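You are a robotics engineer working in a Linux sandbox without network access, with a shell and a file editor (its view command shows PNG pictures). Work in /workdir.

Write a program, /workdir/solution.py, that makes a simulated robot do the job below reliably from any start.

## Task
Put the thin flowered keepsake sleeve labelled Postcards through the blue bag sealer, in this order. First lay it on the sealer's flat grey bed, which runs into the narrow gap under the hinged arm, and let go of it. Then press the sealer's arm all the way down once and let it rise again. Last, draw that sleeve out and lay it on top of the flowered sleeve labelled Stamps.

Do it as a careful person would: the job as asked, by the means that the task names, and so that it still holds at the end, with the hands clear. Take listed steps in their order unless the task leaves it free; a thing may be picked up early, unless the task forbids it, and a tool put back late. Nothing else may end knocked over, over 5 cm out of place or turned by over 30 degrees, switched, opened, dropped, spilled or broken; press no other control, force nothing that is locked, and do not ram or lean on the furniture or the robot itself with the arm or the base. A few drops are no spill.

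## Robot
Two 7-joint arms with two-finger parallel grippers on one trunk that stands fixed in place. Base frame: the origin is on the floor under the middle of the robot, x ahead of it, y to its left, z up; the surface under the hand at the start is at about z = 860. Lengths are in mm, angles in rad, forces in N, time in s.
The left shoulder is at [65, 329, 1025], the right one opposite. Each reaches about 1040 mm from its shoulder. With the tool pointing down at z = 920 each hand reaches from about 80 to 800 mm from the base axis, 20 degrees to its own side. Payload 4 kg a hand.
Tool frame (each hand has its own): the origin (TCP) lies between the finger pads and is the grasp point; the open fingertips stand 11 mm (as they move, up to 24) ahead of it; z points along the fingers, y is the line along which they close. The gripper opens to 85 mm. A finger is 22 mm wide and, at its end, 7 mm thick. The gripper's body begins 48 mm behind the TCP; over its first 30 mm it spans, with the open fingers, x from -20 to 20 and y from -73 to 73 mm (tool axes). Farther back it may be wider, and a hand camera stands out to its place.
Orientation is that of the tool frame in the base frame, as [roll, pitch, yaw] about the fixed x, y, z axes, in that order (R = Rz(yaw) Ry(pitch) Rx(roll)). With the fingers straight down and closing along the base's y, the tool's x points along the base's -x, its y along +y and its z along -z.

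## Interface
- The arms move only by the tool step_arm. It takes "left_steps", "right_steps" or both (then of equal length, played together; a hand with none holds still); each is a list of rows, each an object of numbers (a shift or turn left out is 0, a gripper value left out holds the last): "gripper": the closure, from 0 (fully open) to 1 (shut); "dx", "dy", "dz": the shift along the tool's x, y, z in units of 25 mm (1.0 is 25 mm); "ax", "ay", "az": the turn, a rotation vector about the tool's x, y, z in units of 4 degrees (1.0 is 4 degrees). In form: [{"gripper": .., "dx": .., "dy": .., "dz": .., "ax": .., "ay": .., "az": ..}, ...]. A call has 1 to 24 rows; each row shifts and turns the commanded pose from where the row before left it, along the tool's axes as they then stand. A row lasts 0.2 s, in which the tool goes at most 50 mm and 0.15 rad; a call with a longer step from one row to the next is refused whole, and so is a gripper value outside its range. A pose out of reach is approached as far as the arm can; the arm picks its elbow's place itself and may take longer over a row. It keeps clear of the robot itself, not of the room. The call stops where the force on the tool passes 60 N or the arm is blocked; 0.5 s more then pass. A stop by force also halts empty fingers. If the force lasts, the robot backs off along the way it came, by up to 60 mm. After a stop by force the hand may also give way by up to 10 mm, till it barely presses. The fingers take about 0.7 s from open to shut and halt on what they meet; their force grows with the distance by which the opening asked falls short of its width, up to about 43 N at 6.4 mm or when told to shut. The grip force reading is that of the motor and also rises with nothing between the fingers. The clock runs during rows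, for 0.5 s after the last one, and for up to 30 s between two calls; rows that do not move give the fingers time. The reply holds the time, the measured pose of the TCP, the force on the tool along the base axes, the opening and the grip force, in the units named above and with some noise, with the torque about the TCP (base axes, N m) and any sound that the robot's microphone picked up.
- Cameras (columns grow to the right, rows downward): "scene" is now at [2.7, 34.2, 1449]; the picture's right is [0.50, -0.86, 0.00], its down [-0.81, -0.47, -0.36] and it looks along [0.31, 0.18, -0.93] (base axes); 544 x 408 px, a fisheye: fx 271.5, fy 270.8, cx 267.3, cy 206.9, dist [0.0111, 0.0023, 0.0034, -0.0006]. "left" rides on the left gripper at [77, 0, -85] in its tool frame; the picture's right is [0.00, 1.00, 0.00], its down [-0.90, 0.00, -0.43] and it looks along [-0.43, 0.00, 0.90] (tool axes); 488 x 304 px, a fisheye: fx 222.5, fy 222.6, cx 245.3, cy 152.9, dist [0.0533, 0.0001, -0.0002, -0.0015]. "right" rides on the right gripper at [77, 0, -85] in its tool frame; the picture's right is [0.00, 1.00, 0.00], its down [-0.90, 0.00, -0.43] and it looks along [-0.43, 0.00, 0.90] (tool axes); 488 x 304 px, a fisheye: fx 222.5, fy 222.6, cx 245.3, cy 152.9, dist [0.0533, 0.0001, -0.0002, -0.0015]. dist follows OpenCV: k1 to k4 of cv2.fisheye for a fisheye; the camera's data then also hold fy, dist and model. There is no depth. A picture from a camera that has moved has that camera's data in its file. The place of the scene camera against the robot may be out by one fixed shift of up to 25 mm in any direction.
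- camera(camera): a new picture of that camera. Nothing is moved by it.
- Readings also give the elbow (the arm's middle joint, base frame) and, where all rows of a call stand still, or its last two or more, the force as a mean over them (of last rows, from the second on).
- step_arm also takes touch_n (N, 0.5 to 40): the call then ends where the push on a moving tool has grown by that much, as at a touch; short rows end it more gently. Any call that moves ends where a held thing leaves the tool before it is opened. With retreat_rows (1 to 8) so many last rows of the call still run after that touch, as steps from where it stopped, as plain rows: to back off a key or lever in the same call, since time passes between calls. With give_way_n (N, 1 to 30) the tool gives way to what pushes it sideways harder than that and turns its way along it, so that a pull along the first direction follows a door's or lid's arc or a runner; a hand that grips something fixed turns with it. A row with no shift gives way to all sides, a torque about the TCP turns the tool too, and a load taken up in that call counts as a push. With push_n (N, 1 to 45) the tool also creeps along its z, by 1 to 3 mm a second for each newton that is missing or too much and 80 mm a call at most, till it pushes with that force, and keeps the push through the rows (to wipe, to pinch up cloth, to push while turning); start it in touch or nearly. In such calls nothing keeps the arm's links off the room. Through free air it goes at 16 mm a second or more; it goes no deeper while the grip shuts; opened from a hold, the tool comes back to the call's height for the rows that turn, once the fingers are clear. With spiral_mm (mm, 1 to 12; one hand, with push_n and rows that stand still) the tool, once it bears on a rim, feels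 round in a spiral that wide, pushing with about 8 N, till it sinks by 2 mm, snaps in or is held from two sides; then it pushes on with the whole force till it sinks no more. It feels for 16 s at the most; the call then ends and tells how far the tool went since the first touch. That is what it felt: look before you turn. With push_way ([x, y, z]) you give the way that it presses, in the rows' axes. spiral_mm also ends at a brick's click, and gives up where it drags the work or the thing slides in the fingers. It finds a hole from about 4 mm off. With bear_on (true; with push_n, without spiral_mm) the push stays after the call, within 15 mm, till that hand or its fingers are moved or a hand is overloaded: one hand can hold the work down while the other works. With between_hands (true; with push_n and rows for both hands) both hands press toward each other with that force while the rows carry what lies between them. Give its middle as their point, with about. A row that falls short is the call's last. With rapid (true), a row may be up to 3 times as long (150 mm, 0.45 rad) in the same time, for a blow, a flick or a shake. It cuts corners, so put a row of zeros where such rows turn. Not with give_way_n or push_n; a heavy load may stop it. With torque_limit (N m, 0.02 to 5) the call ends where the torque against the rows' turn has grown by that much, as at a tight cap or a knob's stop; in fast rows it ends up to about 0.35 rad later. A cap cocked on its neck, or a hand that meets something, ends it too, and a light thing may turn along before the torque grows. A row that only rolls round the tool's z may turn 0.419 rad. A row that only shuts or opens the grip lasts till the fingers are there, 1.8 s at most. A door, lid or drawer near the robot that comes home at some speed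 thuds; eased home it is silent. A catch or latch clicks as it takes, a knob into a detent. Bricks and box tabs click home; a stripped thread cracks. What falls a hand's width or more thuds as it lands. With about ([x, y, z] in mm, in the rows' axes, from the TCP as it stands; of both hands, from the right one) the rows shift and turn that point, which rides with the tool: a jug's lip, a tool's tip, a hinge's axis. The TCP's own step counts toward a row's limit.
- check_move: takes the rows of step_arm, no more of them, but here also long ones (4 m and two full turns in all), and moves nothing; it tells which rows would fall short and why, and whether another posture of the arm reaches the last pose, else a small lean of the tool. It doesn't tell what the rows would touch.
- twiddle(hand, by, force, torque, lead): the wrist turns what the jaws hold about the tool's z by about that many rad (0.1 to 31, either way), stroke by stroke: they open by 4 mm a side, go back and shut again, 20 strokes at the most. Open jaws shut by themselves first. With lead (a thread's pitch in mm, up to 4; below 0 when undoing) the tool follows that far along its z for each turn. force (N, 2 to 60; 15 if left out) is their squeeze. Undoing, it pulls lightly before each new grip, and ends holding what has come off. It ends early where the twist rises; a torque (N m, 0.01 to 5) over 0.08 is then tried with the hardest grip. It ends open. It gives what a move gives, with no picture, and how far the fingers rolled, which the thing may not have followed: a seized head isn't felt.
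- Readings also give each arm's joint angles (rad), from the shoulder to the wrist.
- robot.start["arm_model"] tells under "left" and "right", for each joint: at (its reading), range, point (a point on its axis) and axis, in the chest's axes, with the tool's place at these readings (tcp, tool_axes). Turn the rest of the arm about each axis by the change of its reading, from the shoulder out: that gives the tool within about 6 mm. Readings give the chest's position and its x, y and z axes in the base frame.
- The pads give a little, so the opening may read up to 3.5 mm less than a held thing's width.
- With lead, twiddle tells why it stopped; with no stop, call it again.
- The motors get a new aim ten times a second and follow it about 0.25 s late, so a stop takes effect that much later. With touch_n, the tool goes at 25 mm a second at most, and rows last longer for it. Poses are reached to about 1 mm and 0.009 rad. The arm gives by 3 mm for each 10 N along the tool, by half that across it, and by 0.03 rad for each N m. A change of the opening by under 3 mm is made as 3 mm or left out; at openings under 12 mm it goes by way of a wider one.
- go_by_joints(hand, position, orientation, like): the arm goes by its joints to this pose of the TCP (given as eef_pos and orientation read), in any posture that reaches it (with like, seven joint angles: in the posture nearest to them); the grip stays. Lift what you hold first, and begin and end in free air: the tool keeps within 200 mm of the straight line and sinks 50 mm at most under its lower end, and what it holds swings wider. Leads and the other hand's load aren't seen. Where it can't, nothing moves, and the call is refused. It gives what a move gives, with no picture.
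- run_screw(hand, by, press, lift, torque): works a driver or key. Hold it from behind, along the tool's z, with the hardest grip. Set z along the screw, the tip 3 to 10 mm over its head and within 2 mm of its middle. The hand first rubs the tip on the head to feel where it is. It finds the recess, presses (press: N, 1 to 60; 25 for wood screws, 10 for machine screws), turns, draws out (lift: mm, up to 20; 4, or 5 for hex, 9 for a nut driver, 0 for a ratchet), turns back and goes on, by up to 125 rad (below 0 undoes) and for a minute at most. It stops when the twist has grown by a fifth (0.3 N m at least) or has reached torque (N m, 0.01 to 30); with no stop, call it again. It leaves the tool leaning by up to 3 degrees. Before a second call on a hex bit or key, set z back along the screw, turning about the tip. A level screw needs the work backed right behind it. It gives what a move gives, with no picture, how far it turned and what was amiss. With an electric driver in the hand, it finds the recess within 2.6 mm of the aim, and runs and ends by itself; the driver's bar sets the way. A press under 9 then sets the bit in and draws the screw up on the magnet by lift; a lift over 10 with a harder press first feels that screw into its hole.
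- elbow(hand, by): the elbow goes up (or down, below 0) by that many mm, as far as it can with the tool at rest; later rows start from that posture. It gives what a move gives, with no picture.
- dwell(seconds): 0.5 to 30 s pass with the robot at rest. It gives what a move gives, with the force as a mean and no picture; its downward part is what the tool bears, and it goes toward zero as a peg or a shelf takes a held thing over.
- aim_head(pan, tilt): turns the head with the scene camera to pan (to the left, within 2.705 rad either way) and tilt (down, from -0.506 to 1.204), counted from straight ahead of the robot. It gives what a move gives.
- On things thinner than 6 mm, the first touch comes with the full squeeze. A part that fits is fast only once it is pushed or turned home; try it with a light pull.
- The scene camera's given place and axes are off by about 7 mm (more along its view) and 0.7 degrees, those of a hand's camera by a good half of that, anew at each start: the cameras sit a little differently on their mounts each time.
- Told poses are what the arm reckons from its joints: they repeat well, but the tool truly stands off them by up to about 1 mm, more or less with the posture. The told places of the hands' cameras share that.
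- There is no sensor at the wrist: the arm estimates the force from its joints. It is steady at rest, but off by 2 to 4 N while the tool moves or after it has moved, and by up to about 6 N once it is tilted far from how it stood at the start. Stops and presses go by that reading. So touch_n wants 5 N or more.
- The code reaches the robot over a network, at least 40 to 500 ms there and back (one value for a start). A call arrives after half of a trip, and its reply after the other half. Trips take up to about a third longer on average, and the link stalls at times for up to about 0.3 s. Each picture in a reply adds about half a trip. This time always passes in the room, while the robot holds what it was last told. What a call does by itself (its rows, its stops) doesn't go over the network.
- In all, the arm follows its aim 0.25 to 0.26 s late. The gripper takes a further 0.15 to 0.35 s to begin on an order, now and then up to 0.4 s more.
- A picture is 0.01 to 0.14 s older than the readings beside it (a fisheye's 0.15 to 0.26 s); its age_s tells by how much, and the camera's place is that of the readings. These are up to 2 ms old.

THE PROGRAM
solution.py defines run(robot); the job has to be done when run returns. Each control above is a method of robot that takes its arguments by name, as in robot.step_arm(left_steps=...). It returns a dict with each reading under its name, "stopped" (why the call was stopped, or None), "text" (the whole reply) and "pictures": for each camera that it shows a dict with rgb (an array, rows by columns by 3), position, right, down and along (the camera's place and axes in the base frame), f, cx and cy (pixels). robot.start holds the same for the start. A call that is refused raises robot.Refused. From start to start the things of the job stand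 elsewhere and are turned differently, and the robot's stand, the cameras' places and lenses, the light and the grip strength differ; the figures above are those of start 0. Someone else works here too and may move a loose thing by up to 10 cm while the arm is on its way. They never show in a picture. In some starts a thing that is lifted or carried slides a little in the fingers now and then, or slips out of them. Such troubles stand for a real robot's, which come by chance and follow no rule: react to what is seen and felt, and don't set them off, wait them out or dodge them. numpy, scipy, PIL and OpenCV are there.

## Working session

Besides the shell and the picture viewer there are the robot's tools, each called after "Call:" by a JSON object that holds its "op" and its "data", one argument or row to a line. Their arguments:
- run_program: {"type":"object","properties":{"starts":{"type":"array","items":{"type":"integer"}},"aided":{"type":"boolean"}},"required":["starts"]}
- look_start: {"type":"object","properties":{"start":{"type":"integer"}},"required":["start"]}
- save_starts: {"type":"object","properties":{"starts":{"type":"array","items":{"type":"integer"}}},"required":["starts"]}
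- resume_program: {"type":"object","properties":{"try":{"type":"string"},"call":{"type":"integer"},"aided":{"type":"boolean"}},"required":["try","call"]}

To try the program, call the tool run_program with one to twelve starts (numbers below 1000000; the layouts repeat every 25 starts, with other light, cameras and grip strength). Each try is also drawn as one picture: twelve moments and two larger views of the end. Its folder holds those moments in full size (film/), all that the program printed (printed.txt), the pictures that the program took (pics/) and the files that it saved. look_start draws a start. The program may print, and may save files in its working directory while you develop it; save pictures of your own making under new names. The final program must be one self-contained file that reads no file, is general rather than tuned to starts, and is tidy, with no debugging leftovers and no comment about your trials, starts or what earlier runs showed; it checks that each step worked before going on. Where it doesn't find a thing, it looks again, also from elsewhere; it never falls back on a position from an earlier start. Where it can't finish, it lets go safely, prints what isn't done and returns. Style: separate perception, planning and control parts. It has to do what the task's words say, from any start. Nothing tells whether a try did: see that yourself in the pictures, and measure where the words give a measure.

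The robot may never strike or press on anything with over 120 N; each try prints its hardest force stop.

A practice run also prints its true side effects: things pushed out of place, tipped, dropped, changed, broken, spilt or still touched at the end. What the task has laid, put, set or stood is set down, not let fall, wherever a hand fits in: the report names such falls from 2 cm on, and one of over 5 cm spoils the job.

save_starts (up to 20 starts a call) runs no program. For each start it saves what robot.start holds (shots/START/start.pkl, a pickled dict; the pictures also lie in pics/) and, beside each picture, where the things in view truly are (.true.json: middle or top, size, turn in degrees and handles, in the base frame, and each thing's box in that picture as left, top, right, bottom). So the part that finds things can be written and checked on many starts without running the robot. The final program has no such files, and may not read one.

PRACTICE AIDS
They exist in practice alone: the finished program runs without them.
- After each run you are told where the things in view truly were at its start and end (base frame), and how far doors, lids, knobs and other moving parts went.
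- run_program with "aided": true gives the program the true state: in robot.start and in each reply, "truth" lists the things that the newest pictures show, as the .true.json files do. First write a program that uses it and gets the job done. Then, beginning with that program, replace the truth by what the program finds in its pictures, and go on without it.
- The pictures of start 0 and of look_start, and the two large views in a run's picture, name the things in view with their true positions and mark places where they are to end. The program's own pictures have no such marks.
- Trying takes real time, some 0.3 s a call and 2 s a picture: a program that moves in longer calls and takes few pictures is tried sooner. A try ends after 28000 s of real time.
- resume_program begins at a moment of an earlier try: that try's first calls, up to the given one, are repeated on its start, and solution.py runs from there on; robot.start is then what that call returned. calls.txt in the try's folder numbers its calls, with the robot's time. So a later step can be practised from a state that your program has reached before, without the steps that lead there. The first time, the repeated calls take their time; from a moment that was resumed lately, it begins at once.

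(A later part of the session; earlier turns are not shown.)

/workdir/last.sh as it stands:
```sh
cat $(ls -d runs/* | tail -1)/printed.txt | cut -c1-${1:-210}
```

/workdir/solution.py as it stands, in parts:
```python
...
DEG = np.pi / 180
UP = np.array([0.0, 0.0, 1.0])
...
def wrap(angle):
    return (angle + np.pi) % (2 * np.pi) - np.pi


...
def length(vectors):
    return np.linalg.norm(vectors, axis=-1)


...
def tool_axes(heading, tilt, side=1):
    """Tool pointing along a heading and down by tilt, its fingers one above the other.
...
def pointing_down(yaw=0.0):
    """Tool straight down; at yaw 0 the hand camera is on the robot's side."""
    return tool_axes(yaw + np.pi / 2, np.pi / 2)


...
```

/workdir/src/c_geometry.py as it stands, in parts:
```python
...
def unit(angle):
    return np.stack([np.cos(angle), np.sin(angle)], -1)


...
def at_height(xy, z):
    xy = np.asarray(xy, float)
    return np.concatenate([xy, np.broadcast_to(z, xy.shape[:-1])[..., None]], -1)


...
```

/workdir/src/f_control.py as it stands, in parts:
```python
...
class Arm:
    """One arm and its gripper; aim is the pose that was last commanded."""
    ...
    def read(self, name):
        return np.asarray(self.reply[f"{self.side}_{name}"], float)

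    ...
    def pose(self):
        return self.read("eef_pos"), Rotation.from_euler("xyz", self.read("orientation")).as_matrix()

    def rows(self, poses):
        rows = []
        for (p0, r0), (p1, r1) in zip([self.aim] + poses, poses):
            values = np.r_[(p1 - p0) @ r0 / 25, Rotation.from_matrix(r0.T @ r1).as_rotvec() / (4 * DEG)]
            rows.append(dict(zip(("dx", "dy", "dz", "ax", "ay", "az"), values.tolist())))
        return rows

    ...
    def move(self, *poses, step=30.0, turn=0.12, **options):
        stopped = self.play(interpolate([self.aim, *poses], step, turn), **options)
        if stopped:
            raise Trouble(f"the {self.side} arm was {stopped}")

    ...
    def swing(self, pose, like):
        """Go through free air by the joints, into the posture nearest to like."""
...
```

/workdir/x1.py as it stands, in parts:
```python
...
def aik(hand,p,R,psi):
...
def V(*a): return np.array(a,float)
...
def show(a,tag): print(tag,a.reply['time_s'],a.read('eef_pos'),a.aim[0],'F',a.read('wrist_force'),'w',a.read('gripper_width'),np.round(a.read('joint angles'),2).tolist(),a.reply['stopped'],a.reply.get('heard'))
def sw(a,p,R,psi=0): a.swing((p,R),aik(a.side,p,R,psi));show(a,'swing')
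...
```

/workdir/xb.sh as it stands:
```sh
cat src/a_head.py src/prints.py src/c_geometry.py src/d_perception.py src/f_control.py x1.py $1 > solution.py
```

Call:
{"op": "run_program", "data": {
  "starts": [6],
  "aided": true
}}

```text
start 6: the program crashed; ended at 6 s after 3 calls; force stops 0; side effects: none; picture: runs/009_start6/film.png
truly, at the start (base frame, mm): keepsake sleeve middle [240.0, 117.0, 861.0], turned -180.0 degrees; bag sealer bed top [440.0, 145.0, 910.0], turned 90.0 degrees; bag sealer arm middle [510.0, 151.0, 976.0], turned to -0.0 degrees (shut 0.0, open 16.0); keepsake sleeve middle [487.0, -171.0, 861.0], turned 11.0 degrees; bag sealer timer dial middle [456.0, -5.0, 884.0], turned to 0.0 degrees (shut 0.0, open 120.0); bag sealer middle [432.0, 130.0, 902.0], turned -90.0 degrees; slide viewer power switch middle [445.0, -380.0, 909.0], turned to -0.0 degrees (shut 0.0, open 40.0); slide viewer middle [540.0, -430.0, 945.0], turned -90.0 degrees; slide viewer focus dial middle [442.0, -465.0, 903.0], turned to 0.0 degrees (shut 0.0, open 180.0)
truly, at the end (base frame, mm): keepsake sleeve middle [240.0, 117.0, 861.0], turned -180.0 degrees; bag sealer bed top [440.0, 145.0, 910.0], turned 90.0 degrees; bag sealer arm middle [510.0, 151.0, 976.0], turned to -0.0 degrees (shut 0.0, open 16.0); keepsake sleeve middle [487.0, -171.0, 861.0], turned 11.0 degrees; photo slide middle [300.0, -600.0, 865.0], turned -90.0 degrees; photo slide middle [300.0, -660.0, 865.0], turned -90.0 degrees; slide tray middle [330.0, -660.0, 866.0], turned 90.0 degrees; photo slide middle [360.0, -600.0, 865.0], turned -90.0 degrees; photo slide middle [360.0, -660.0, 865.0], turned -90.0 degrees; photo slide middle [300.0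, -720.0, 865.0], turned -90.0 degrees; photo slide middle [360.0, -720.0, 865.0], turned -90.0 degrees; slide viewer focus dial middle [442.0, -465.0, 903.0], turned to 0.0 degrees (shut 0.0, open 180.0); bag sealer middle [432.0, 130.0, 902.0], turned -90.0 degrees; slide viewer power switch middle [445.0, -380.0, 909.0], turned to -0.0 degrees (shut 0.0, open 40.0); brass bangle middle [290.0, -870.0, 866.0], turned 90.0 degrees; slide viewer middle [540.0, -430.0, 945.0], turned -90.0 degrees
truly, parts that move: bag sealer arm turns from 0 (shut) to 16 (open) degrees: -0 at the start, -0 to -0 on the way, -0 at the end; bag sealer timer dial turns from 0 (shut) to 120 (open) degrees: 0 at the start, 0 to 0 on the way, 0 at the end; slide viewer power switch turns from 0 (shut) to 40 (open) degrees: -0 at the start, -0 to -0 on the way, -0 at the end; slide viewer focus dial turns from 0 (shut) to 180 (open) degrees: 0 at the start, 0 to 0 on the way, 0 at the end
swing 5.6 [ 299.9 -620.5 1149.5] [ 300. -620. 1150.] F [ 0.1  0.1 -0.4] w 85.2 [-0.87, 0.15, 0.01, 1.36, -0.0, 1.63, 2.98] None None
Traceback (most recent call last):
  File "solution.py", line 517, in run
    sw(L,V(260,117,1100),pointing_down());L.grip(0)
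    ~~^^^^^^^^^^^^^^^^^^^^^^^^^^^^^^^^^^^
  File "solution.py", line 507, in sw
    def sw(a,p,R,psi=0): a.swing((p,R),aik(a.side,p,R,psi));show(a,'swing')
                         ~~~~~~~^^^^^^^^^^^^^^^^^^^^^^^^^^^
  File "solution.py", line 472, in swing
    reply = self.robot.go_by_joints(hand=self.side, position=pose[0].tolist(), like=like.tolist(),
Refused: it found no way there; nothing moved
```

```bash
cd /workdir; cat > src/e1_arm.py <<'EOF'


# ---------------------------------------------------------------------------
# Planning
# ---------------------------------------------------------------------------

class ArmModel:
    """Closed-form postures of an arm, and how much room they leave."""

    UPPER_ARM, FOREARM, HAND = 420.8, 314.3, 309.5
    LIMITS = np.array([3.05, 2.19, 3.05, 2.53, 3.05, 2.04, 3.05])
    SWIVELS = np.arange(-75, 76, 7.5)[:, None] * DEG
    MAST = np.array([-62.0, 0.0])

    def __init__(self, side):
        self.sign = 1 if side == "left" else -1
        self.shoulder = np.array([60.0, 330.0 * self.sign, 1025.0])

    def _links(self, pose):
        """Elbows and wrists, one for each swivel, and the room that each leaves in mm."""
        position, tool = pose[0][..., None, :], pose[1][..., None, :, 2]
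        wrist = position - self.HAND * tool
        span = length(wrist - self.shoulder)[..., None]
        ahead = (wrist - self.shoulder) / span
        above = UP - ahead * ahead[..., 2:]
        above /= length(above)[..., None]
        cosine = np.clip((self.UPPER_ARM ** 2 + span ** 2 - self.FOREARM ** 2) / (2 * self.UPPER_ARM * span), -1, 1)
        out = above * np.cos(self.SWIVELS) + self.sign * np.cross(above, ahead) * np.sin(self.SWIVELS)
        elbow = self.shoulder + self.UPPER_ARM * (ahead * cosine + out * np.sqrt(1 - cosine ** 2))
        bend = np.arccos(np.clip(((wrist - elbow) * tool).sum(-1) / self.FOREARM, -1, 1))
        rooms = [(self.LIMITS[5] - bend) * 200, span[..., 0] - 245, 730 - span[..., 0], elbow[..., 2] - 1000]
        for share in np.linspace(0, 1, 7):
            palm = wrist + share * (self.HAND - 60) * tool
            for point in (self.shoulder + share * (elbow - self.shoulder), elbow + share * (wrist - elbow), palm):
                rooms.append(length(point[..., :2] - self.MAST) - 72)
            rooms.append(length(palm - np.minimum(palm * UP, self.shoulder * UP) - self.shoulder * [1, 1, 0]) - 90)
        return elbow, wrist, np.min(np.broadcast_arrays(*rooms), 0)

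    def room(self, pose):
        """Room of the best posture; poses may come as arrays."""
        return self._links(pose)[2].max(-1)

    def postures(self, pose, now):
        """Joint angles that reach a pose, best first: roomy, and near the present ones."""
        elbows, wrist, rooms = self._links(pose)
        upper, fore = (elbows - self.shoulder) / self.UPPER_ARM, (wrist - elbows) / self.FOREARM
        hinge = np.cross(upper, fore)
        hinge /= length(hinge)[:, None]
        upper_axes, fore_axes = (np.stack([np.cross(hinge, link), hinge, link], -1) for link in (upper, fore))
        joints = np.column_stack([
            Rotation.from_matrix(upper_axes).as_euler("ZYZ"),
            np.arccos(np.clip((upper * fore).sum(-1), -1, 1)),
            Rotation.from_matrix(fore_axes.swapaxes(1, 2) @ (pose[1] * [-1, -1, 1])).as_euler("ZYZ"),
        ]) * [-self.sign, 1, self.sign, 1, self.sign, 1, self.sign]
        mirrored = joints * [1, -1, 1, 1, 1, 1, 1] + [np.pi, 0, np.pi, 0, 0, 0, 0]
        joints, rooms = wrap(np.vstack([joints, mirrored])), np.tile(rooms, 2)
        rooms = np.minimum(rooms, (self.LIMITS - np.abs(joints)).min(1) * 200)
        return joints[np.argsort(8 * np.abs(joints - now).sum(1) - np.minimum(rooms, 40))]
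EOF
sed -i 's#src/f_control.py#src/e1_arm.py src/f_control.py#' xb.sh
python - <<'EOF'
import re
s=open('x1.py').read()
s=s.replace("def sw(a,p,R,psi=0): a.swing((p,R),aik(a.side,p,R,psi));show(a,'swing')","def sw(a,p,R,psi=0):\n    q=ArmModel(a.side).postures((p,R),a.read('joint angles'))[0];print('like',np.round(q,2).tolist());a.swing((p,R),q);show(a,'swing')")
open('x1.py','w').write(s)
EOF
sh xb.sh x2.py; python -W ignore -c "
from solution import *
m=ArmModel('left');now=np.array([1.773, -0.164, 1.087, 1.393, 0.148, 1.82, 2.487])
np.set_printoptions(precision=2)
print(aik('left',V(260,117,1100),pointing_down(),0))
for p in [(V(260,117,1100),pointing_down()),(V(150,50,1085),tool_axes(60*DEG,60*DEG)),(V(150,50,975),tool_axes(60*DEG,20*DEG)),(V(173,97,885),tool_axes(60*DEG,6*DEG)),(V(280,75,935),tool_axes(55*DEG,6*DEG))]:
  now=m.postures(p,now)[0];print(now,m.room(p))
for sd in (1,-1):
  print(sd)
  now=np.array([1.773, -0.164, 1.087, 1.393, 0.148, 1.82, 2.487])
  for p in [(V(370,350,1100),tool_axes(-90*DEG,60*DEG,sd)),(V(370,300,930),tool_axes(-90*DEG,6*DEG,sd)),(V(370,0,980),tool_axes(-90*DEG,20*DEG,sd)),(V(330,-120,905),tool_axes(-130*DEG,21*DEG,sd)),(V(350,-100,890),tool_axes(-130*DEG,50*DEG,sd))]:
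    now=m.postures(p,now)[0];print(now,m.room(p))
"
```

```text
[-2.32  0.05  3.14  1.73  0.    1.46  2.32]
[ 1.91 -0.09  0.99  1.73  0.08  1.46  2.21] 116.68451712526715
[2.05 0.32 0.7  1.56 0.15 1.72 2.32] 54.308033543669644
[ 2.29  1.33  1.42  1.52 -0.15  1.79  2.91] 20.68441778085632
[ 2.29  1.58  1.24  1.62 -0.17  1.66  2.79] 32.951367317268954
[1.58 1.03 0.15 1.62 0.67 1.78 1.98] 51.03664213449764
1
[ 1.75 -0.21  2.07  1.69 -0.31  1.52  0.36] 116.99952941222702
[ 1.75 -1.33  2.06  1.95 -0.22  1.1   0.55] 171.5405354531007
[ 2.42 -1.15  1.69  2.29 -0.38  0.07  0.15] 73.3351492683866
[ 2.96 -1.43  1.79  1.63  0.16  0.82 -0.03] 215.99256229010115
[ 3.07 -1.17  1.76  1.62  0.57  0.94 -0.52] 218.03631562908924
-1
[ 1.69 -0.86  1.17  1.69  0.33  1.53  2.62] 116.99952941222702
[ 1.71 -1.42  1.96  1.95 -0.11  1.09 -2.72] 171.5405354531007
[ 2.44 -1.06  1.79  2.29 -1.18  0.17 -2.2 ] 73.3351492683866
[ 0.75  0.98  0.48  1.63 -1.4   1.7  -2.06] 215.99256229010115
[ 1.15  0.95  1.02  1.62 -1.35  1.64 -2.22] 218.03631562908924
```

Call:
{"op": "run_program", "data": {
  "starts": [6],
  "aided": true
}}

```text
start 6: the program crashed; ended at 30 s after 15 calls; force stops 0; side effects: none; picture: runs/010_start6/film.png
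truly, at the start (base frame, mm): keepsake sleeve middle [240.0, 117.0, 861.0], turned -180.0 degrees; bag sealer bed top [440.0, 145.0, 910.0], turned 90.0 degrees; bag sealer arm middle [510.0, 151.0, 976.0], turned to -0.0 degrees (shut 0.0, open 16.0); keepsake sleeve middle [487.0, -171.0, 861.0], turned 11.0 degrees; bag sealer timer dial middle [456.0, -5.0, 884.0], turned to 0.0 degrees (shut 0.0, open 120.0); bag sealer middle [432.0, 130.0, 902.0], turned -90.0 degrees; slide viewer power switch middle [445.0, -380.0, 909.0], turned to -0.0 degrees (shut 0.0, open 40.0); slide viewer middle [540.0, -430.0, 945.0], turned -90.0 degrees; slide viewer focus dial middle [442.0, -465.0, 903.0], turned to 0.0 degrees (shut 0.0, open 180.0)
truly, at the end (base frame, mm): keepsake sleeve middle [223.0, 177.0, 861.0], turned -180.0 degrees; bag sealer bed top [440.0, 145.0, 910.0], turned 90.0 degrees; bag sealer arm middle [510.0, 151.0, 976.0], turned to -0.0 degrees (shut 0.0, open 16.0); keepsake sleeve middle [487.0, -171.0, 861.0], turned 11.0 degrees; photo slide middle [300.0, -600.0, 865.0], turned -90.0 degrees; photo slide middle [300.0, -660.0, 865.0], turned -90.0 degrees; slide tray middle [330.0, -660.0, 866.0], turned 90.0 degrees; photo slide middle [360.0, -600.0, 865.0], turned -90.0 degrees; photo slide middle [360.0, -660.0, 865.0], turned -90.0 degrees; photo slide middle [300.0, -720.0, 865.0], turned -90.0 degrees; photo slide middle [360.0, -720.0, 865.0], turned -90.0 degrees; slide viewer focus dial middle [442.0, -465.0, 903.0], turned to 0.0 degrees (shut 0.0, open 180.0); slide viewer power switch middle [445.0, -380.0, 909.0], turned to -0.0 degrees (shut 0.0, open 40.0); bag sealer timer dial middle [456.0, -5.0, 884.0], turned to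 0.0 degrees (shut 0.0, open 120.0); brass bangle middle [290.0, -870.0, 866.0], turned 90.0 degrees; slide viewer middle [540.0, -430.0, 945.0], turned -90.0 degrees
truly, parts that move: bag sealer arm turns from 0 (shut) to 16 (open) degrees: -0 at the start, -0 to -0 on the way, -0 at the end; bag sealer timer dial turns from 0 (shut) to 120 (open) degrees: 0 at the start, 0 to 0 on the way, 0 at the end; slide viewer power switch turns from 0 (shut) to 40 (open) degrees: -0 at the start, -0 to -0 on the way, -0 at the end; slide viewer focus dial turns from 0 (shut) to 180 (open) degrees: 0 at the start, 0 to 0 on the way, 0 at the end
like [-1.58, 0.22, -0.92, 1.36, 0.17, 1.65, 2.79]
swing 7.3 [ 300.4 -620.6 1149.6] [ 300. -620. 1150.] F [-0.5  0.7  1.1] w 85.2 [-1.55, 0.24, -0.88, 1.34, 0.18, 1.65, 2.79] None None
like [0.82, -0.05, 0.0, 1.73, 0.0, 1.46, 2.32]
swing 9.4 [ 259.6  116.9 1099.9] [ 260.  117. 1100.] F [ 0.2 -0.8  0.2] w 85.2 [0.63, -0.04, -0.17, 1.73, -0.01, 1.46, 2.34] None None
True
touch 17.4 [264.9 116.7 886.8] [264.9 116.7 886.8] F [ 1.1 -1.2  1.4] w 0.0 [0.64, 0.23, -0.19, 2.21, 0.07, 0.71, 2.26] stopped in row 8 (left hand): the force on the tool changed by as much as was asked; the commanded pose now lies on the row's line, as far along as the tool got None
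pressed 18.4 [265.  116.7 886.7] [264.9 116.7 884.3] F [ 0.6 -0.4  5.5] w 0.0 [0.64, 0.23, -0.2, 2.21, 0.07, 0.71, 2.26] None None
slid 20.6 [248.3 175.8 886.7] [247.9 176.7 884.3] F [ 1.3 -1.7  5.3] w 0.0 [0.51, 0.12, -0.18, 2.36, 0.03, 0.66, 2.42] None None
TRUTH  [([223.0, 177.0, 861.0], -90.0, 0), ([487.0, -171.0, 861.0], 101.0, 0)] [([432.0, 130.0, 902.0], -90.0)] [-0.0]
like [1.27, 0.28, -0.38, 1.56, 0.32, 1.8, 2.01]
swing 29.4 [ 144.9   48.8 1085.2] [ 145.5   49.4 1085. ] F [-0.6 -0.9  1.3] w 66.5 [1.23, 0.3, -0.44, 1.54, 0.34, 1.81, 1.99] None None
like [1.68, 0.85, 0.0, 1.52, 0.42, 1.94, 1.88]
Traceback (most recent call last):
  File "solution.py", line 584, in run
    sw(L,tcp-55*u+90*UP,tool_axes(h,20*DEG),-40)
    ~~^^^^^^^^^^^^^^^^^^^^^^^^^^^^^^^^^^^^^^^^^^
  File "solution.py", line 566, in sw
    q=ArmModel(a.side).postures((p,R),a.read('joint angles'))[0];print('like',np.round(q,2).tolist());a.swing((p,R),q);show(a,'swing')
                                                                                                      ~~~~~~~^^^^^^^^^
  File "solution.py", line 530, in swing
    reply = self.robot.go_by_joints(hand=self.side, position=pose[0].tolist(), like=like.tolist(),
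Refused: it found no way there; nothing moved
```

```bash
cd /workdir; cat > x3.py <<'EOF'
def chk(robot,a,poses):
    return robot.check_move(**{a.side+'_steps':a.rows(poses)})
def run(robot):
    L,R=Arm(robot,'left'),Arm(robot,'right')
    robot.aim_head(pan=0.0,tilt=1.2)
    sw(R,V(300,-620,1150),pointing_down(-60*DEG))
    L.move((V(260,117,1100),pointing_down()));show(L,'')
    m=ArmModel('left')
    for x in (122,172):
      for y in (40,100,160):
        for h in (45,60,75,90):
            u=at_height(unit(h*DEG),0);tcp=V(x,y,885);ax=tool_axes(h*DEG,6*DEG)
            P=[(tcp-40*u+200*UP,tool_axes(h*DEG,60*DEG)),(tcp-45*u+60*UP,tool_axes(h*DEG,25*DEG)),(tcp-45*u,ax),(tcp,ax),(tcp+65*UP,ax)]
            d=chk(robot,L,P)
            print(x,y,h,[int(m.room(p)) for p in P],{k:v for k,v in d.items() if k not in('text','pictures','stopped')})
    print(d['text'])
EOF
sh xb.sh x3.py
```

```text
(no output)
```

Call:
{"op": "run_program", "data": {
  "starts": [15],
  "aided": true
}}

```text
start 15: the program ran to its end; ended at 11 s after 27 calls; force stops 0; side effects: none; picture: runs/011_start15/film.png
truly, at the start (base frame, mm): keepsake sleeve middle [305.0, 132.0, 861.0], turned -5.0 degrees; bag sealer bed top [490.0, 145.0, 910.0], turned 90.0 degrees; bag sealer arm middle [560.0, 151.0, 976.0], turned to -0.0 degrees (shut 0.0, open 16.0); keepsake sleeve middle [535.0, -143.0, 861.0], turned 78.0 degrees; bag sealer timer dial middle [506.0, -5.0, 884.0], turned to 0.0 degrees (shut 0.0, open 120.0); bag sealer middle [482.0, 130.0, 902.0], turned -90.0 degrees; slide viewer power switch middle [495.0, -380.0, 909.0], turned to -0.0 degrees (shut 0.0, open 40.0)
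truly, at the end (base frame, mm): keepsake sleeve middle [305.0, 132.0, 861.0], turned -5.0 degrees; bag sealer bed top [490.0, 145.0, 910.0], turned 90.0 degrees; bag sealer arm middle [560.0, 151.0, 976.0], turned to -0.0 degrees (shut 0.0, open 16.0); keepsake sleeve middle [535.0, -143.0, 861.0], turned 78.0 degrees; photo slide middle [350.0, -600.0, 865.0], turned -90.0 degrees; photo slide middle [350.0, -660.0, 865.0], turned -90.0 degrees; slide tray middle [380.0, -660.0, 866.0], turned 90.0 degrees; photo slide middle [350.0, -720.0, 865.0], turned -90.0 degrees; photo slide middle [410.0, -600.0, 865.0], turned -90.0 degrees; photo slide middle [410.0, -660.0, 865.0], turned -90.0 degrees; photo slide middle [410.0, -720.0, 865.0], turned -90.0 degrees; slide viewer focus dial middle [492.0, -465.0, 903.0], turned to 0.0 degrees (shut 0.0, open 180.0); bag sealer timer dial middle [506.0, -5.0, 884.0], turned to 0.0 degrees (shut 0.0, open 120.0); bag sealer middle [482.0, 130.0, 902.0], turned -90.0 degrees; brass bangle middle [340.0, -870.0, 866.0], turned 90.0 degrees; slide viewer power switch middle [495.0, -380.0, 909.0], turned to -0.0 degrees (shut 0.0, open 40.0)
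truly, parts that move: bag sealer arm turns from 0 (shut) to 16 (open) degrees: -0 at the start, -0 to -0 on the way, -0 at the end; bag sealer timer dial turns from 0 (shut) to 120 (open) degrees: 0 at the start, 0 to 0 on the way, 0 at the end; slide viewer power switch turns from 0 (shut) to 40 (open) degrees: -0 at the start, -0 to -0 on the way, -0 at the end; slide viewer focus dial turns from 0 (shut) to 180 (open) degrees: 0 at the start, 0 to 0 on the way, 0 at the end
: '', 'truth': [{'name': 'keepsake sleeve', 'centre': [305.0, 132.0, 861.0], 'size': [130.0, 190.0, 3.0], 'yaw': -5.0, 'tilt': 0, 'foot_top_z': [860.0, 863.0]}, {'name': 'bag sealer bed', 'top': [490.0, 145.0, 910.0], 'size': [200.0, 200.0], 'yaw': 90.0}, {'name': 'bag sealer arm', 'centre': [560.0, 151.0, 976.0], 'moves': 'turns', 'axis': [-1.0, 0.0, 0.0], 'pivot': [560.0, -10.0, 935.0], 'now': -0.0, 'shut_open': [0.0, 16.0]}, {'name': 'keepsake sleeve', 'centre': [535.0, -143.0, 861.0], 'size': [130.0, 190.0, 3.0], 'yaw': 78.0, 'tilt': 0, 'foot_top_z': [860.0, 863.0]}, {'name': 'photo slide', 'centre': [350.0, -600.0, 865.0], 'size': [50.0, 50.0, 1.0], 'yaw': -90.0, 'tilt': 0, 'foot_top_z': [864.0, 865.0]}, {'name': 'photo slide', 'centre': [350.0, -660.0, 865.0], 'size': [50.0, 50.0, 1.0], 'yaw': -90.0, 'tilt': 0, 'foot_top_z': [864.0, 865.0]}, {'name': 'slide tray', 'centre': [380.0, -660.0, 866.0], 'size': [200.0, 140.0, 12.0], 'yaw': 90.0, 'tilt': 0, 'foot_top_z': [860.0, 872.0]}, {'name': 'photo slide', 'centre': [350.0, -720.0, 865.0], 'size': [50.0, 50.0, 1.0], 'yaw': -90.0, 'tilt': 0, 'foot_top_z': [864.0, 865.0]}, {'name': 'photo slide', 'centre': [410.0, -600.0, 865.0], 'size': [50.0, 50.0, 1.0], 'yaw': -90.0, 'tilt': 0, 'foot_top_z': [864.0, 865.0]}, {'name': 'photo slide', 'centre':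 [410.0, -660.0, 865.0], 'size': [50.0, 50.0, 1.0], 'yaw': -90.0, 'tilt': 0, 'foot_top_z': [864.0, 865.0]}, {'name': 'photo slide', 'centre': [410.0, -720.0, 865.0], 'size': [50.0, 50.0, 1.0], 'yaw': -90.0, 'tilt': 0, 'foot_top_z': [864.0, 865.0]}, {'name': 'slide viewer focus dial', 'centre': [492.0, -465.0, 903.0], 'handles': [[492.0, -465.0, 911.0]], 'moves': 'turns', 'axis': [0.0, 0.0, -1.0], 'pivot': [492.0, -465.0, 895.0], 'now': 0.0, 'shut_open': [0.0, 180.0]}, {'name': 'bag sealer timer dial', 'centre': [506.0, -5.0, 884.0], 'handles': [[499.0, -5.0, 884.0]], 'moves': 'turns', 'axis': [1.0, 0.0, 0.0], 'pivot': [515.0, -5.0, 884.0], 'now': 0.0, 'shut_open': [0.0, 120.0]}, {'name': 'bag sealer', 'centre': [482.0, 130.0, 902.0], 'size': [320.0, 245.0, 85.0], 'yaw': -90.0, 'tilt': 0, 'foot_top_z': [860.0, 945.0]}, {'name': 'brass bangle', 'centre': [340.0, -870.0, 866.0], 'size': [77.0, 77.0, 17.0], 'yaw': 90.0, 'tilt': 0, 'foot_top_z': [858.0, 874.0]}, {'name': 'slide viewer power switch', 'centre': [495.0, -380.0, 909.0], 'moves': 'turns', 'axis': [0.0, 1.0, 0.0], 'pivot': [500.0, -380.0, 895.0], 'now': -0.0, 'shut_open': [0.0, 40.0]}]}
every row is in reach
```

```bash
cd /workdir; sh last.sh 600
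```

```text
like [1.31, -0.41, 1.66, 1.36, 0.42, 1.73, 2.52]
swing 6.1 [ 299.8 -620.2 1149.3] [ 300. -620. 1150.] F [0.2 1.  0.7] w 85.3 [1.24, -0.45, 1.57, 1.39, 0.46, 1.73, 2.51] None None
 8.0 [ 260.1  116.8 1100.3] [ 260.  117. 1100.] F [ 0.8 -0.5 -0.6] w 85.3 [1.59, -0.09, 0.71, 1.75, 0.06, 1.46, 2.26] None None
122 40 45 [20, 31, 30, 31, 31] {'left hand would fall short': "row 1, 2, 3, 4, 5 (row 1: the arm would meet the robot's body; short by 15.0 mm and 0.07 rad; no clear posture reaches the last pose from here; it does with the tool turned by [-0.122, 0.14, 0.192] rad about the base axes)", 'truth': [{'name': 'keepsake sleeve', 'centre': [305.0, 132.0, 861.0], 'size': [130.0, 190.0, 3.0], 'yaw': -5.0, 'tilt': 0, 'foot_top_z': [860.0, 863.0]}, {'name': 'bag sealer bed', 'top': [490.0, 145.0, 910.0], 'size': [200.0, 200.0], 'yaw': 90.0}, {'name': 'bag sealer arm', 'centre': [560.0, 151.0, 976.0], 'm
122 40 60 [35, 28, 2, 30, 24] {'left hand would fall short': "row 3, 5 (row 3: the arm would meet the robot's body; short by 49.0 mm and 0.279 rad; another posture of the arm reaches the last pose)", 'truth': [{'name': 'keepsake sleeve', 'centre': [305.0, 132.0, 861.0], 'size': [130.0, 190.0, 3.0], 'yaw': -5.0, 'tilt': 0, 'foot_top_z': [860.0, 863.0]}, {'name': 'bag sealer bed', 'top': [490.0, 145.0, 910.0], 'size': [200.0, 200.0], 'yaw': 90.0}, {'name': 'bag sealer arm', 'centre': [560.0, 151.0, 976.0], 'moves': 'turns', 'axis': [-1.0, 0.0, 0.0], 'pivot': [560.0, -10.0, 935.0], 'now': -0.0, '
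122 40 75 [32, 0, -32, -5, -11] {'left hand would fall short': 'row 2, 3, 4, 5 (row 2: the arm would meet the other arm; short by 12.0 mm and 0.052 rad; no clear posture reaches the last pose from here; it does with the tool turned by [-0.244, 0.07, 0.0] rad about the base axes)', 'truth': [{'name': 'keepsake sleeve', 'centre': [305.0, 132.0, 861.0], 'size': [130.0, 190.0, 3.0], 'yaw': -5.0, 'tilt': 0, 'foot_top_z': [860.0, 863.0]}, {'name': 'bag sealer bed', 'top': [490.0, 145.0, 910.0], 'size': [200.0, 200.0], 'yaw': 90.0}, {'name': 'bag sealer arm', 'centre': [560.0, 151.0, 976.0], 'moves':
122 40 90 [24, -13, -52, -21, -35] {'left hand would fall short': 'row 2, 3, 4, 5 (row 2: joint 6 at its end (1 is at the shoulder); short by 31.0 mm and 0.14 rad; no clear posture reaches the last pose from here; it does with the tool turned by [-0.262, 0.0, 0.0] rad about the base axes)', 'truth': [{'name': 'keepsake sleeve', 'centre': [305.0, 132.0, 861.0], 'size': [130.0, 190.0, 3.0], 'yaw': -5.0, 'tilt': 0, 'foot_top_z': [860.0, 863.0]}, {'name': 'bag sealer bed', 'top': [490.0, 145.0, 910.0], 'size': [200.0, 200.0], 'yaw': 90.0}, {'name': 'bag sealer arm', 'centre': [560.0, 151.0, 976.0]
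122 100 45 [-12, -11, -11, -10, -10] {'left hand would fall short': "row 1, 2, 3, 4, 5 (row 1: the arm would meet the robot's body; short by 22.0 mm and 0.122 rad; no clear posture reaches the last pose from here; it does with the tool turned by [0.017, 0.017, 0.262] rad about the base axes)", 'truth': [{'name': 'keepsake sleeve', 'centre': [305.0, 132.0, 861.0], 'size': [130.0, 190.0, 3.0], 'yaw': -5.0, 'tilt': 0, 'foot_top_z': [860.0, 863.0]}, {'name': 'bag sealer bed', 'top': [490.0, 145.0, 910.0], 'size': [200.0, 200.0], 'yaw': 90.0}, {'name': 'bag sealer arm', 'centre': [560.0, 151.0, 976
122 100 60 [32, 30, 34, 26, 26] {'left hand would fall short': "row 3 (row 3: the arm would meet the robot's body; short by 49.0 mm and 0.279 rad; another posture of the arm reaches the last pose)", 'truth': [{'name': 'keepsake sleeve', 'centre': [305.0, 132.0, 861.0], 'size': [130.0, 190.0, 3.0], 'yaw': -5.0, 'tilt': 0, 'foot_top_z': [860.0, 863.0]}, {'name': 'bag sealer bed', 'top': [490.0, 145.0, 910.0], 'size': [200.0, 200.0], 'yaw': 90.0}, {'name': 'bag sealer arm', 'centre': [560.0, 151.0, 976.0], 'moves': 'turns', 'axis': [-1.0, 0.0, 0.0], 'pivot': [560.0, -10.0, 935.0], 'now': -0.0, 's
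122 100 75 [45, 26, 0, 22, 14] {'left hand would fall short': 'row 3 (row 3: the arm would meet the other arm; short by 20.0 mm and 0.105 rad; another posture of the arm reaches the last pose)', 'truth': [{'name': 'keepsake sleeve', 'centre': [305.0, 132.0, 861.0], 'size': [130.0, 190.0, 3.0], 'yaw': -5.0, 'tilt': 0, 'foot_top_z': [860.0, 863.0]}, {'name': 'bag sealer bed', 'top': [490.0, 145.0, 910.0], 'size': [200.0, 200.0], 'yaw': 90.0}, {'name': 'bag sealer arm', 'centre': [560.0, 151.0, 976.0], 'moves': 'turns', 'axis': [-1.0, 0.0, 0.0], 'pivot': [560.0, -10.0, 935.0], 'now': -0.0, 'shut_
122 100 90 [38, 19, -11, 15, 0] {'left hand would fall short': 'row 3 (row 3: joint 6 at its end (1 is at the shoulder); short by 15.0 mm and 0.087 rad; another posture of the arm reaches the last pose)', 'truth': [{'name': 'keepsake sleeve', 'centre': [305.0, 132.0, 861.0], 'size': [130.0, 190.0, 3.0], 'yaw': -5.0, 'tilt': 0, 'foot_top_z': [860.0, 863.0]}, {'name': 'bag sealer bed', 'top': [490.0, 145.0, 910.0], 'size': [200.0, 200.0], 'yaw': 90.0}, {'name': 'bag sealer arm', 'centre': [560.0, 151.0, 976.0], 'moves': 'turns', 'axis': [-1.0, 0.0, 0.0], 'pivot': [560.0, -10.0, 935.0], 'now': -0
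122 160 45 [-20, -53, -49, -47, -47] {'left hand would fall short': "row 1, 2, 3, 4, 5 (row 1: the arm would meet the robot's body; short by 21.0 mm and 0.122 rad; no clear posture reaches the last pose from here; it does with the tool turned by [0.017, 0.017, 0.262] rad about the base axes)", 'truth': [{'name': 'keepsake sleeve', 'centre': [305.0, 132.0, 861.0], 'size': [130.0, 190.0, 3.0], 'yaw': -5.0, 'tilt': 0, 'foot_top_z': [860.0, 863.0]}, {'name': 'bag sealer bed', 'top': [490.0, 145.0, 910.0], 'size': [200.0, 200.0], 'yaw': 90.0}, {'name': 'bag sealer arm', 'centre': [560.0, 151.0, 976
122 160 60 [15, 9, 7, 7, 7] {'left hand would fall short': "row 2, 3, 4, 5 (row 2: the arm would meet the robot's body; short by 140.0 mm and 0.611 rad; another posture of the arm reaches the last pose)", 'truth': [{'name': 'keepsake sleeve', 'centre': [305.0, 132.0, 861.0], 'size': [130.0, 190.0, 3.0], 'yaw': -5.0, 'tilt': 0, 'foot_top_z': [860.0, 863.0]}, {'name': 'bag sealer bed', 'top': [490.0, 145.0, 910.0], 'size': [200.0, 200.0], 'yaw': 90.0}, {'name': 'bag sealer arm', 'centre': [560.0, 151.0, 976.0], 'moves': 'turns', 'axis': [-1.0, 0.0, 0.0], 'pivot': [560.0, -10.0, 935.0], 'now': -0
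122 160 75 [53, 48, 30, 50, 34] {'every row is in reach': '', 'truth': [{'name': 'keepsake sleeve', 'centre': [305.0, 132.0, 861.0], 'size': [130.0, 190.0, 3.0], 'yaw': -5.0, 'tilt': 0, 'foot_top_z': [860.0, 863.0]}, {'name': 'bag sealer bed', 'top': [490.0, 145.0, 910.0], 'size': [200.0, 200.0], 'yaw': 90.0}, {'name': 'bag sealer arm', 'centre': [560.0, 151.0, 976.0], 'moves': 'turns', 'axis': [-1.0, 0.0, 0.0], 'pivot': [560.0, -10.0, 935.0], 'now': -0.0, 'shut_open': [0.0, 16.0]}, {'name': 'keepsake sleeve', 'centre': [535.0, -143.0, 861.0], 'size': [130.0, 190.0, 3.0], 'yaw': 78.0, 'tilt': 
122 160 90 [48, 47, 24, 49, 28] {'every row is in reach': '', 'truth': [{'name': 'keepsake sleeve', 'centre': [305.0, 132.0, 861.0], 'size': [130.0, 190.0, 3.0], 'yaw': -5.0, 'tilt': 0, 'foot_top_z': [860.0, 863.0]}, {'name': 'bag sealer bed', 'top': [490.0, 145.0, 910.0], 'size': [200.0, 200.0], 'yaw': 90.0}, {'name': 'bag sealer arm', 'centre': [560.0, 151.0, 976.0], 'moves': 'turns', 'axis': [-1.0, 0.0, 0.0], 'pivot': [560.0, -10.0, 935.0], 'now': -0.0, 'shut_open': [0.0, 16.0]}, {'name': 'keepsake sleeve', 'centre': [535.0, -143.0, 861.0], 'size': [130.0, 190.0, 3.0], 'yaw': 78.0, 'tilt': 
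172 40 45 [45, 39, 53, 35, 35] {'every row is in reach': '', 'truth': [{'name': 'keepsake sleeve', 'centre': [305.0, 132.0, 861.0], 'size': [130.0, 190.0, 3.0], 'yaw': -5.0, 'tilt': 0, 'foot_top_z': [860.0, 863.0]}, {'name': 'bag sealer bed', 'top': [490.0, 145.0, 910.0], 'size': [200.0, 200.0], 'yaw': 90.0}, {'name': 'bag sealer arm', 'centre': [560.0, 151.0, 976.0], 'moves': 'turns', 'axis': [-1.0, 0.0, 0.0], 'pivot': [560.0, -10.0, 935.0], 'now': -0.0, 'shut_open': [0.0, 16.0]}, {'name': 'keepsake sleeve', 'centre': [535.0, -143.0, 861.0], 'size': [130.0, 190.0, 3.0], 'yaw': 78.0, 'tilt': 0
172 40 60 [47, 27, 11, 16, 27] {'left hand would fall short': 'row 3, 4, 5 (row 3: the arm would meet the other arm; short by 62.0 mm and 0.349 rad; another posture of the arm reaches the last pose)', 'truth': [{'name': 'keepsake sleeve', 'centre': [305.0, 132.0, 861.0], 'size': [130.0, 190.0, 3.0], 'yaw': -5.0, 'tilt': 0, 'foot_top_z': [860.0, 863.0]}, {'name': 'bag sealer bed', 'top': [490.0, 145.0, 910.0], 'size': [200.0, 200.0], 'yaw': 90.0}, {'name': 'bag sealer arm', 'centre': [560.0, 151.0, 976.0], 'moves': 'turns', 'axis': [-1.0, 0.0, 0.0], 'pivot': [560.0, -10.0, 935.0], 'now': -0.0, 
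172 40 75 [38, 7, -22, 1, -8] {'left hand would fall short': 'row 2, 3, 4, 5 (row 2: the arm would meet the other arm; short by 13.0 mm and 0.052 rad; no clear posture reaches the last pose from here; it does with the tool turned by [-0.244, 0.07, 0.0] rad about the base axes)', 'truth': [{'name': 'keepsake sleeve', 'centre': [305.0, 132.0, 861.0], 'size': [130.0, 190.0, 3.0], 'yaw': -5.0, 'tilt': 0, 'foot_top_z': [860.0, 863.0]}, {'name': 'bag sealer bed', 'top': [490.0, 145.0, 910.0], 'size': [200.0, 200.0], 'yaw': 90.0}, {'name': 'bag sealer arm', 'centre': [560.0, 151.0, 976.0], 'moves': '
172 40 90 [25, -12, -51, -18, -29] {'left hand would fall short': 'row 2, 3, 4, 5 (row 2: joint 6 at its end (1 is at the shoulder); short by 28.0 mm and 0.122 rad; no clear posture reaches the last pose from here; it does with the tool turned by [-0.262, 0.0, 0.0] rad about the base axes)', 'truth': [{'name': 'keepsake sleeve', 'centre': [305.0, 132.0, 861.0], 'size': [130.0, 190.0, 3.0], 'yaw': -5.0, 'tilt': 0, 'foot_top_z': [860.0, 863.0]}, {'name': 'bag sealer bed', 'top': [490.0, 145.0, 910.0], 'size': [200.0, 200.0], 'yaw': 90.0}, {'name': 'bag sealer arm', 'centre': [560.0, 151.0, 976.0
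172 100 45 [31, 22, 23, 23, 21] {'every row is in reach': '', 'truth': [{'name': 'keepsake sleeve', 'centre': [305.0, 132.0, 861.0], 'size': [130.0, 190.0, 3.0], 'yaw': -5.0, 'tilt': 0, 'foot_top_z': [860.0, 863.0]}, {'name': 'bag sealer bed', 'top': [490.0, 145.0, 910.0], 'size': [200.0, 200.0], 'yaw': 90.0}, {'name': 'bag sealer arm', 'centre': [560.0, 151.0, 976.0], 'moves': 'turns', 'axis': [-1.0, 0.0, 0.0], 'pivot': [560.0, -10.0, 935.0], 'now': -0.0, 'shut_open': [0.0, 16.0]}, {'name': 'keepsake sleeve', 'centre': [535.0, -143.0, 861.0], 'size': [130.0, 190.0, 3.0], 'yaw': 78.0, 'tilt': 
172 100 60 [56, 39, 28, 34, 22] {'every row is in reach': '', 'truth': [{'name': 'keepsake sleeve', 'centre': [305.0, 132.0, 861.0], 'size': [130.0, 190.0, 3.0], 'yaw': -5.0, 'tilt': 0, 'foot_top_z': [860.0, 863.0]}, {'name': 'bag sealer bed', 'top': [490.0, 145.0, 910.0], 'size': [200.0, 200.0], 'yaw': 90.0}, {'name': 'bag sealer arm', 'centre': [560.0, 151.0, 976.0], 'moves': 'turns', 'axis': [-1.0, 0.0, 0.0], 'pivot': [560.0, -10.0, 935.0], 'now': -0.0, 'shut_open': [0.0, 16.0]}, {'name': 'keepsake sleeve', 'centre': [535.0, -143.0, 861.0], 'size': [130.0, 190.0, 3.0], 'yaw': 78.0, 'tilt': 
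172 100 75 [53, 34, 9, 30, 13] {'every row is in reach': '', 'truth': [{'name': 'keepsake sleeve', 'centre': [305.0, 132.0, 861.0], 'size': [130.0, 190.0, 3.0], 'yaw': -5.0, 'tilt': 0, 'foot_top_z': [860.0, 863.0]}, {'name': 'bag sealer bed', 'top': [490.0, 145.0, 910.0], 'size': [200.0, 200.0], 'yaw': 90.0}, {'name': 'bag sealer arm', 'centre': [560.0, 151.0, 976.0], 'moves': 'turns', 'axis': [-1.0, 0.0, 0.0], 'pivot': [560.0, -10.0, 935.0], 'now': -0.0, 'shut_open': [0.0, 16.0]}, {'name': 'keepsake sleeve', 'centre': [535.0, -143.0, 861.0], 'size': [130.0, 190.0, 3.0], 'yaw': 78.0, 'tilt': 0
172 100 90 [41, 21, -8, 19, 4] {'left hand would fall short': 'row 3 (row 3: joint 6 at its end (1 is at the shoulder); short by 10.0 mm and 0.052 rad; another posture of the arm reaches the last pose)', 'truth': [{'name': 'keepsake sleeve', 'centre': [305.0, 132.0, 861.0], 'size': [130.0, 190.0, 3.0], 'yaw': -5.0, 'tilt': 0, 'foot_top_z': [860.0, 863.0]}, {'name': 'bag sealer bed', 'top': [490.0, 145.0, 910.0], 'size': [200.0, 200.0], 'yaw': 90.0}, {'name': 'bag sealer arm', 'centre': [560.0, 151.0, 976.0], 'moves': 'turns', 'axis': [-1.0, 0.0, 0.0], 'pivot': [560.0, -10.0, 935.0], 'now': -0.
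172 160 45 [26, -18, -18, -18, -18] {'left hand would fall short': "row 2, 3, 4, 5 (row 2: the arm would meet the robot's body; short by 130.0 mm and 0.559 rad; no clear posture reaches the last pose from here; it does with the tool turned by [-0.122, 0.14, 0.192] rad about the base axes)", 'truth': [{'name': 'keepsake sleeve', 'centre': [305.0, 132.0, 861.0], 'size': [130.0, 190.0, 3.0], 'yaw': -5.0, 'tilt': 0, 'foot_top_z': [860.0, 863.0]}, {'name': 'bag sealer bed', 'top': [490.0, 145.0, 910.0], 'size': [200.0, 200.0], 'yaw': 90.0}, {'name': 'bag sealer arm', 'centre': [560.0, 151.0, 976.0]
172 160 60 [63, 50, 37, 51, 43] {'every row is in reach': '', 'truth': [{'name': 'keepsake sleeve', 'centre': [305.0, 132.0, 861.0], 'size': [130.0, 190.0, 3.0], 'yaw': -5.0, 'tilt': 0, 'foot_top_z': [860.0, 863.0]}, {'name': 'bag sealer bed', 'top': [490.0, 145.0, 910.0], 'size': [200.0, 200.0], 'yaw': 90.0}, {'name': 'bag sealer arm', 'centre': [560.0, 151.0, 976.0], 'moves': 'turns', 'axis': [-1.0, 0.0, 0.0], 'pivot': [560.0, -10.0, 935.0], 'now': -0.0, 'shut_open': [0.0, 16.0]}, {'name': 'keepsake sleeve', 'centre': [535.0, -143.0, 861.0], 'size': [130.0, 190.0, 3.0], 'yaw': 78.0, 'tilt': 
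172 160 75 [64, 56, 35, 57, 38] {'every row is in reach': '', 'truth': [{'name': 'keepsake sleeve', 'centre': [305.0, 132.0, 861.0], 'size': [130.0, 190.0, 3.0], 'yaw': -5.0, 'tilt': 0, 'foot_top_z': [860.0, 863.0]}, {'name': 'bag sealer bed', 'top': [490.0, 145.0, 910.0], 'size': [200.0, 200.0], 'yaw': 90.0}, {'name': 'bag sealer arm', 'centre': [560.0, 151.0, 976.0], 'moves': 'turns', 'axis': [-1.0, 0.0, 0.0], 'pivot': [560.0, -10.0, 935.0], 'now': -0.0, 'shut_open': [0.0, 16.0]}, {'name': 'keepsake sleeve', 'centre': [535.0, -143.0, 861.0], 'size': [130.0, 190.0, 3.0], 'yaw': 78.0, 'tilt': 
172 160 90 [53, 50, 27, 51, 34] {'every row is in reach': '', 'truth': [{'name': 'keepsake sleeve', 'centre': [305.0, 132.0, 861.0], 'size': [130.0, 190.0, 3.0], 'yaw': -5.0, 'tilt': 0, 'foot_top_z': [860.0, 863.0]}, {'name': 'bag sealer bed', 'top': [490.0, 145.0, 910.0], 'size': [200.0, 200.0], 'yaw': 90.0}, {'name': 'bag sealer arm', 'centre': [560.0, 151.0, 976.0], 'moves': 'turns', 'axis': [-1.0, 0.0, 0.0], 'pivot': [560.0, -10.0, 935.0], 'now': -0.0, 'shut_open': [0.0, 16.0]}, {'name': 'keepsake sleeve', 'centre': [535.0, -143.0, 861.0], 'size': [130.0, 190.0, 3.0], 'yaw': 78.0, 'tilt': 
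every row is in reach
```

```bash
cd /workdir; cat > x3.py <<'EOF'
def chk(robot,a,poses):
    d=robot.check_move(**{a.side+'_steps':a.rows(poses)});t=d.get(a.side+' hand would fall short')
    if t is None: return 'ok'
    why='B' if "robot's body" in t else 'O' if 'other arm' in t else 'J'+t.split('joint ')[1][0] if 'joint ' in t else '?'
    return t[4]+why+('!' if 'no clear' in t else '')
def run(robot):
    L,R=Arm(robot,'left'),Arm(robot,'right')
    robot.aim_head(pan=0.0,tilt=1.2)
    R.move((V(330,-560,1150),pointing_down(-45*DEG)),step=45);show(R,'');print(R.read('elbow'))
    L.move((V(260,117,1100),pointing_down()));show(L,'')
    m=ArmModel('left')
    for x,z in ((125,885),(175,885),(225,885),(235,935),(335,935)):
      print(x,z)
      for y in (30,60,90,120,150,180):
        o=[]
        for h in (40,50,60,70,80,90):
            u=at_height(unit(h*DEG),0);tcp=V(x,y,z);ax=tool_axes(h*DEG,6*DEG)
            P=[(V(260,117,1100),pointing_down(-15*DEG)),(tcp-35*u+70*UP,tool_axes(h*DEG,40*DEG)),(tcp-35*u,tool_axes(h*DEG,25*DEG)),(tcp,ax),(tcp+(65 if z<900 else 15)*UP,ax)]
            o.append(f'{int(min(m.room(p) for p in P)):4d} {chk(robot,L,P):5s}')
        print(f'{y:4d}',' '.join(o))
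EOF
sh xb.sh x3.py
```

```text
(no output)
```

Call:
{"op": "run_program", "data": {
  "starts": [7],
  "aided": true
}}

```text
start 7: the program ran to its end; ended at 18 s after 183 calls; force stops 0; side effects: none; picture: runs/012_start7/film.png
truly, at the start (base frame, mm): keepsake sleeve middle [240.0, 117.0, 861.0], turned -180.0 degrees; bag sealer bed top [440.0, 145.0, 910.0], turned 90.0 degrees; bag sealer arm middle [510.0, 151.0, 976.0], turned to -0.0 degrees (shut 0.0, open 16.0); keepsake sleeve middle [284.0, -244.0, 861.0], turned 115.0 degrees; bag sealer middle [432.0, 130.0, 902.0], turned -90.0 degrees; bag sealer timer dial middle [456.0, -5.0, 884.0], turned to 0.0 degrees (shut 0.0, open 120.0); slide viewer power switch middle [445.0, -380.0, 909.0], turned to -0.0 degrees (shut 0.0, open 40.0)
truly, at the end (base frame, mm): keepsake sleeve middle [240.0, 117.0, 861.0], turned -180.0 degrees; bag sealer bed top [440.0, 145.0, 910.0], turned 90.0 degrees; bag sealer arm middle [510.0, 151.0, 976.0], turned to -0.0 degrees (shut 0.0, open 16.0); keepsake sleeve middle [284.0, -244.0, 861.0], turned 115.0 degrees; slide viewer focus dial middle [442.0, -465.0, 903.0], turned to 0.0 degrees (shut 0.0, open 180.0); photo slide middle [300.0, -600.0, 865.0], turned -90.0 degrees; photo slide middle [360.0, -600.0, 865.0], turned -90.0 degrees; photo slide middle [300.0, -660.0, 865.0], turned -90.0 degrees; photo slide middle [360.0, -660.0, 865.0], turned -90.0 degrees; slide tray middle [330.0, -660.0, 866.0], turned 90.0 degrees; bag sealer middle [432.0, 130.0, 902.0], turned -90.0 degrees; bag sealer timer dial middle [456.0, -5.0, 884.0], turned to 0.0 degrees (shut 0.0, open 120.0); slide viewer power switch middle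 [445.0, -380.0, 909.0], turned to -0.0 degrees (shut 0.0, open 40.0); photo slide middle [300.0, -720.0, 865.0], turned -90.0 degrees; photo slide middle [360.0, -720.0, 865.0], turned -90.0 degrees; slide viewer middle [540.0, -430.0, 945.0], turned -90.0 degrees
truly, parts that move: bag sealer arm turns from 0 (shut) to 16 (open) degrees: -0 at the start, -0 to -0 on the way, -0 at the end; bag sealer timer dial turns from 0 (shut) to 120 (open) degrees: 0 at the start, 0 to 0 on the way, 0 at the end; slide viewer power switch turns from 0 (shut) to 40 (open) degrees: -0 at the start, -0 to -0 on the way, -0 at the end; slide viewer focus dial turns from 0 (shut) to 180 (open) degrees: 0 at the start, 0 to 0 on the way, 0 at the end
 4.9 [ 329.7 -560.9 1149.3] [ 330. -560. 1150.] F [ 1.8  0.  -1.1] w 85.2 [-0.68, 0.1, 0.04, 1.42, -0.01, 1.62, 3.08] None None
[  88.8 -359.9 1442.9]
 7.0 [ 260.   117.2 1099.6] [ 260.  117. 1100.] F [ 1.6  1.1 -0.1] w 85.2 [0.32, -0.04, -0.47, 1.72, -0.02, 1.46, 2.36] None None
125 885
  30   25 2B!     36 2B      20 5B      -4 3O!    -27 3O!    -41 3O!  
  60    2 2B!     32 2B!     35 5B      11 3O     -12 3O!    -23 3O!  
  90  -20 2B!     13 2B!     28 ok      20 ok       3 ok      -6 5B!  
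 120  -43 2B!     -5 2B!     19 3B      18 ok      14 ok       9 ok   
 150  -66 2B!    -24 2B!     14 3B      27 ok      25 ok      25 ok   
 180  -52 2B!    -43 2B!      0 2B!     42 ok      41 ok      39 ok   
175 885
  30   39 ok      34 ok      15 3O      -9 3O!    -19 3O!    -35 4J6! 
  60   24 ok      26 ok      21 ok       5 3O      -5 3O!    -16 4J6! 
  90   10 ok      23 ok      21 ok      15 ok       9 ok       0 ok   
 120  -11 2B!     24 ok      25 ok      24 ok      23 ok      15 ok   
 150  -34 2B!     13 2B      38 ok      37 ok      33 ok      30 ok   
 180  -54 2B!     -4 2B!     42 ok      52 ok      48 ok      42 ok   
225 885
  30   24 ok      19 ok      10 3O!      4 3O!     -7 5B!    -30 4J6! 
  60   30 ok      29 ok      24 ok      13 ok       4 ok     -10 5J6! 
  90   29 ok      30 ok      27 ok      28 ok      16 ok       7 ok   
 120   21 ok      42 ok      40 ok      34 ok      32 ok      22 ok   
 150   -2 2B!     47 ok      53 ok      49 ok      42 ok      36 ok   
 180  -21 2B!     32 ok      58 ok      58 ok      57 ok      48 ok   
235 935
  30   25 ok      21 ok      14 3O       5 3O!     -6 5B!    -29 3J6! 
  60   36 ok      33 ok      25 ok      16 ok       6 ok      -9 4B!  
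  90   31 ok      34 ok      33 ok      29 ok      21 ok       7 ok   
 120   27 ok      43 ok      41 ok      35 ok      33 ok      23 ok   
 150    4 3B!     55 ok      54 ok      50 ok      42 ok      36 ok   
 180  -12 3B!     40 ok      66 ok      64 ok      57 ok      50 ok   
335 935
  30   57 ok      49 ok      46 ok      30 ok       8 ok     -28 3J6! 
  60   66 ok      61 ok      49 ok      41 ok      27 ok      -5 5J6! 
  90   75 ok      71 ok      63 ok      49 ok      40 ok      15 ok   
 120   81 ok      71 ok      70 ok      63 ok      52 ok      35 ok   
 150   83 ok      77 ok      74 ok      72 ok      62 ok      51 ok   
 180   84 ok      88 ok      86 ok      80 ok      78 ok      65 ok
```

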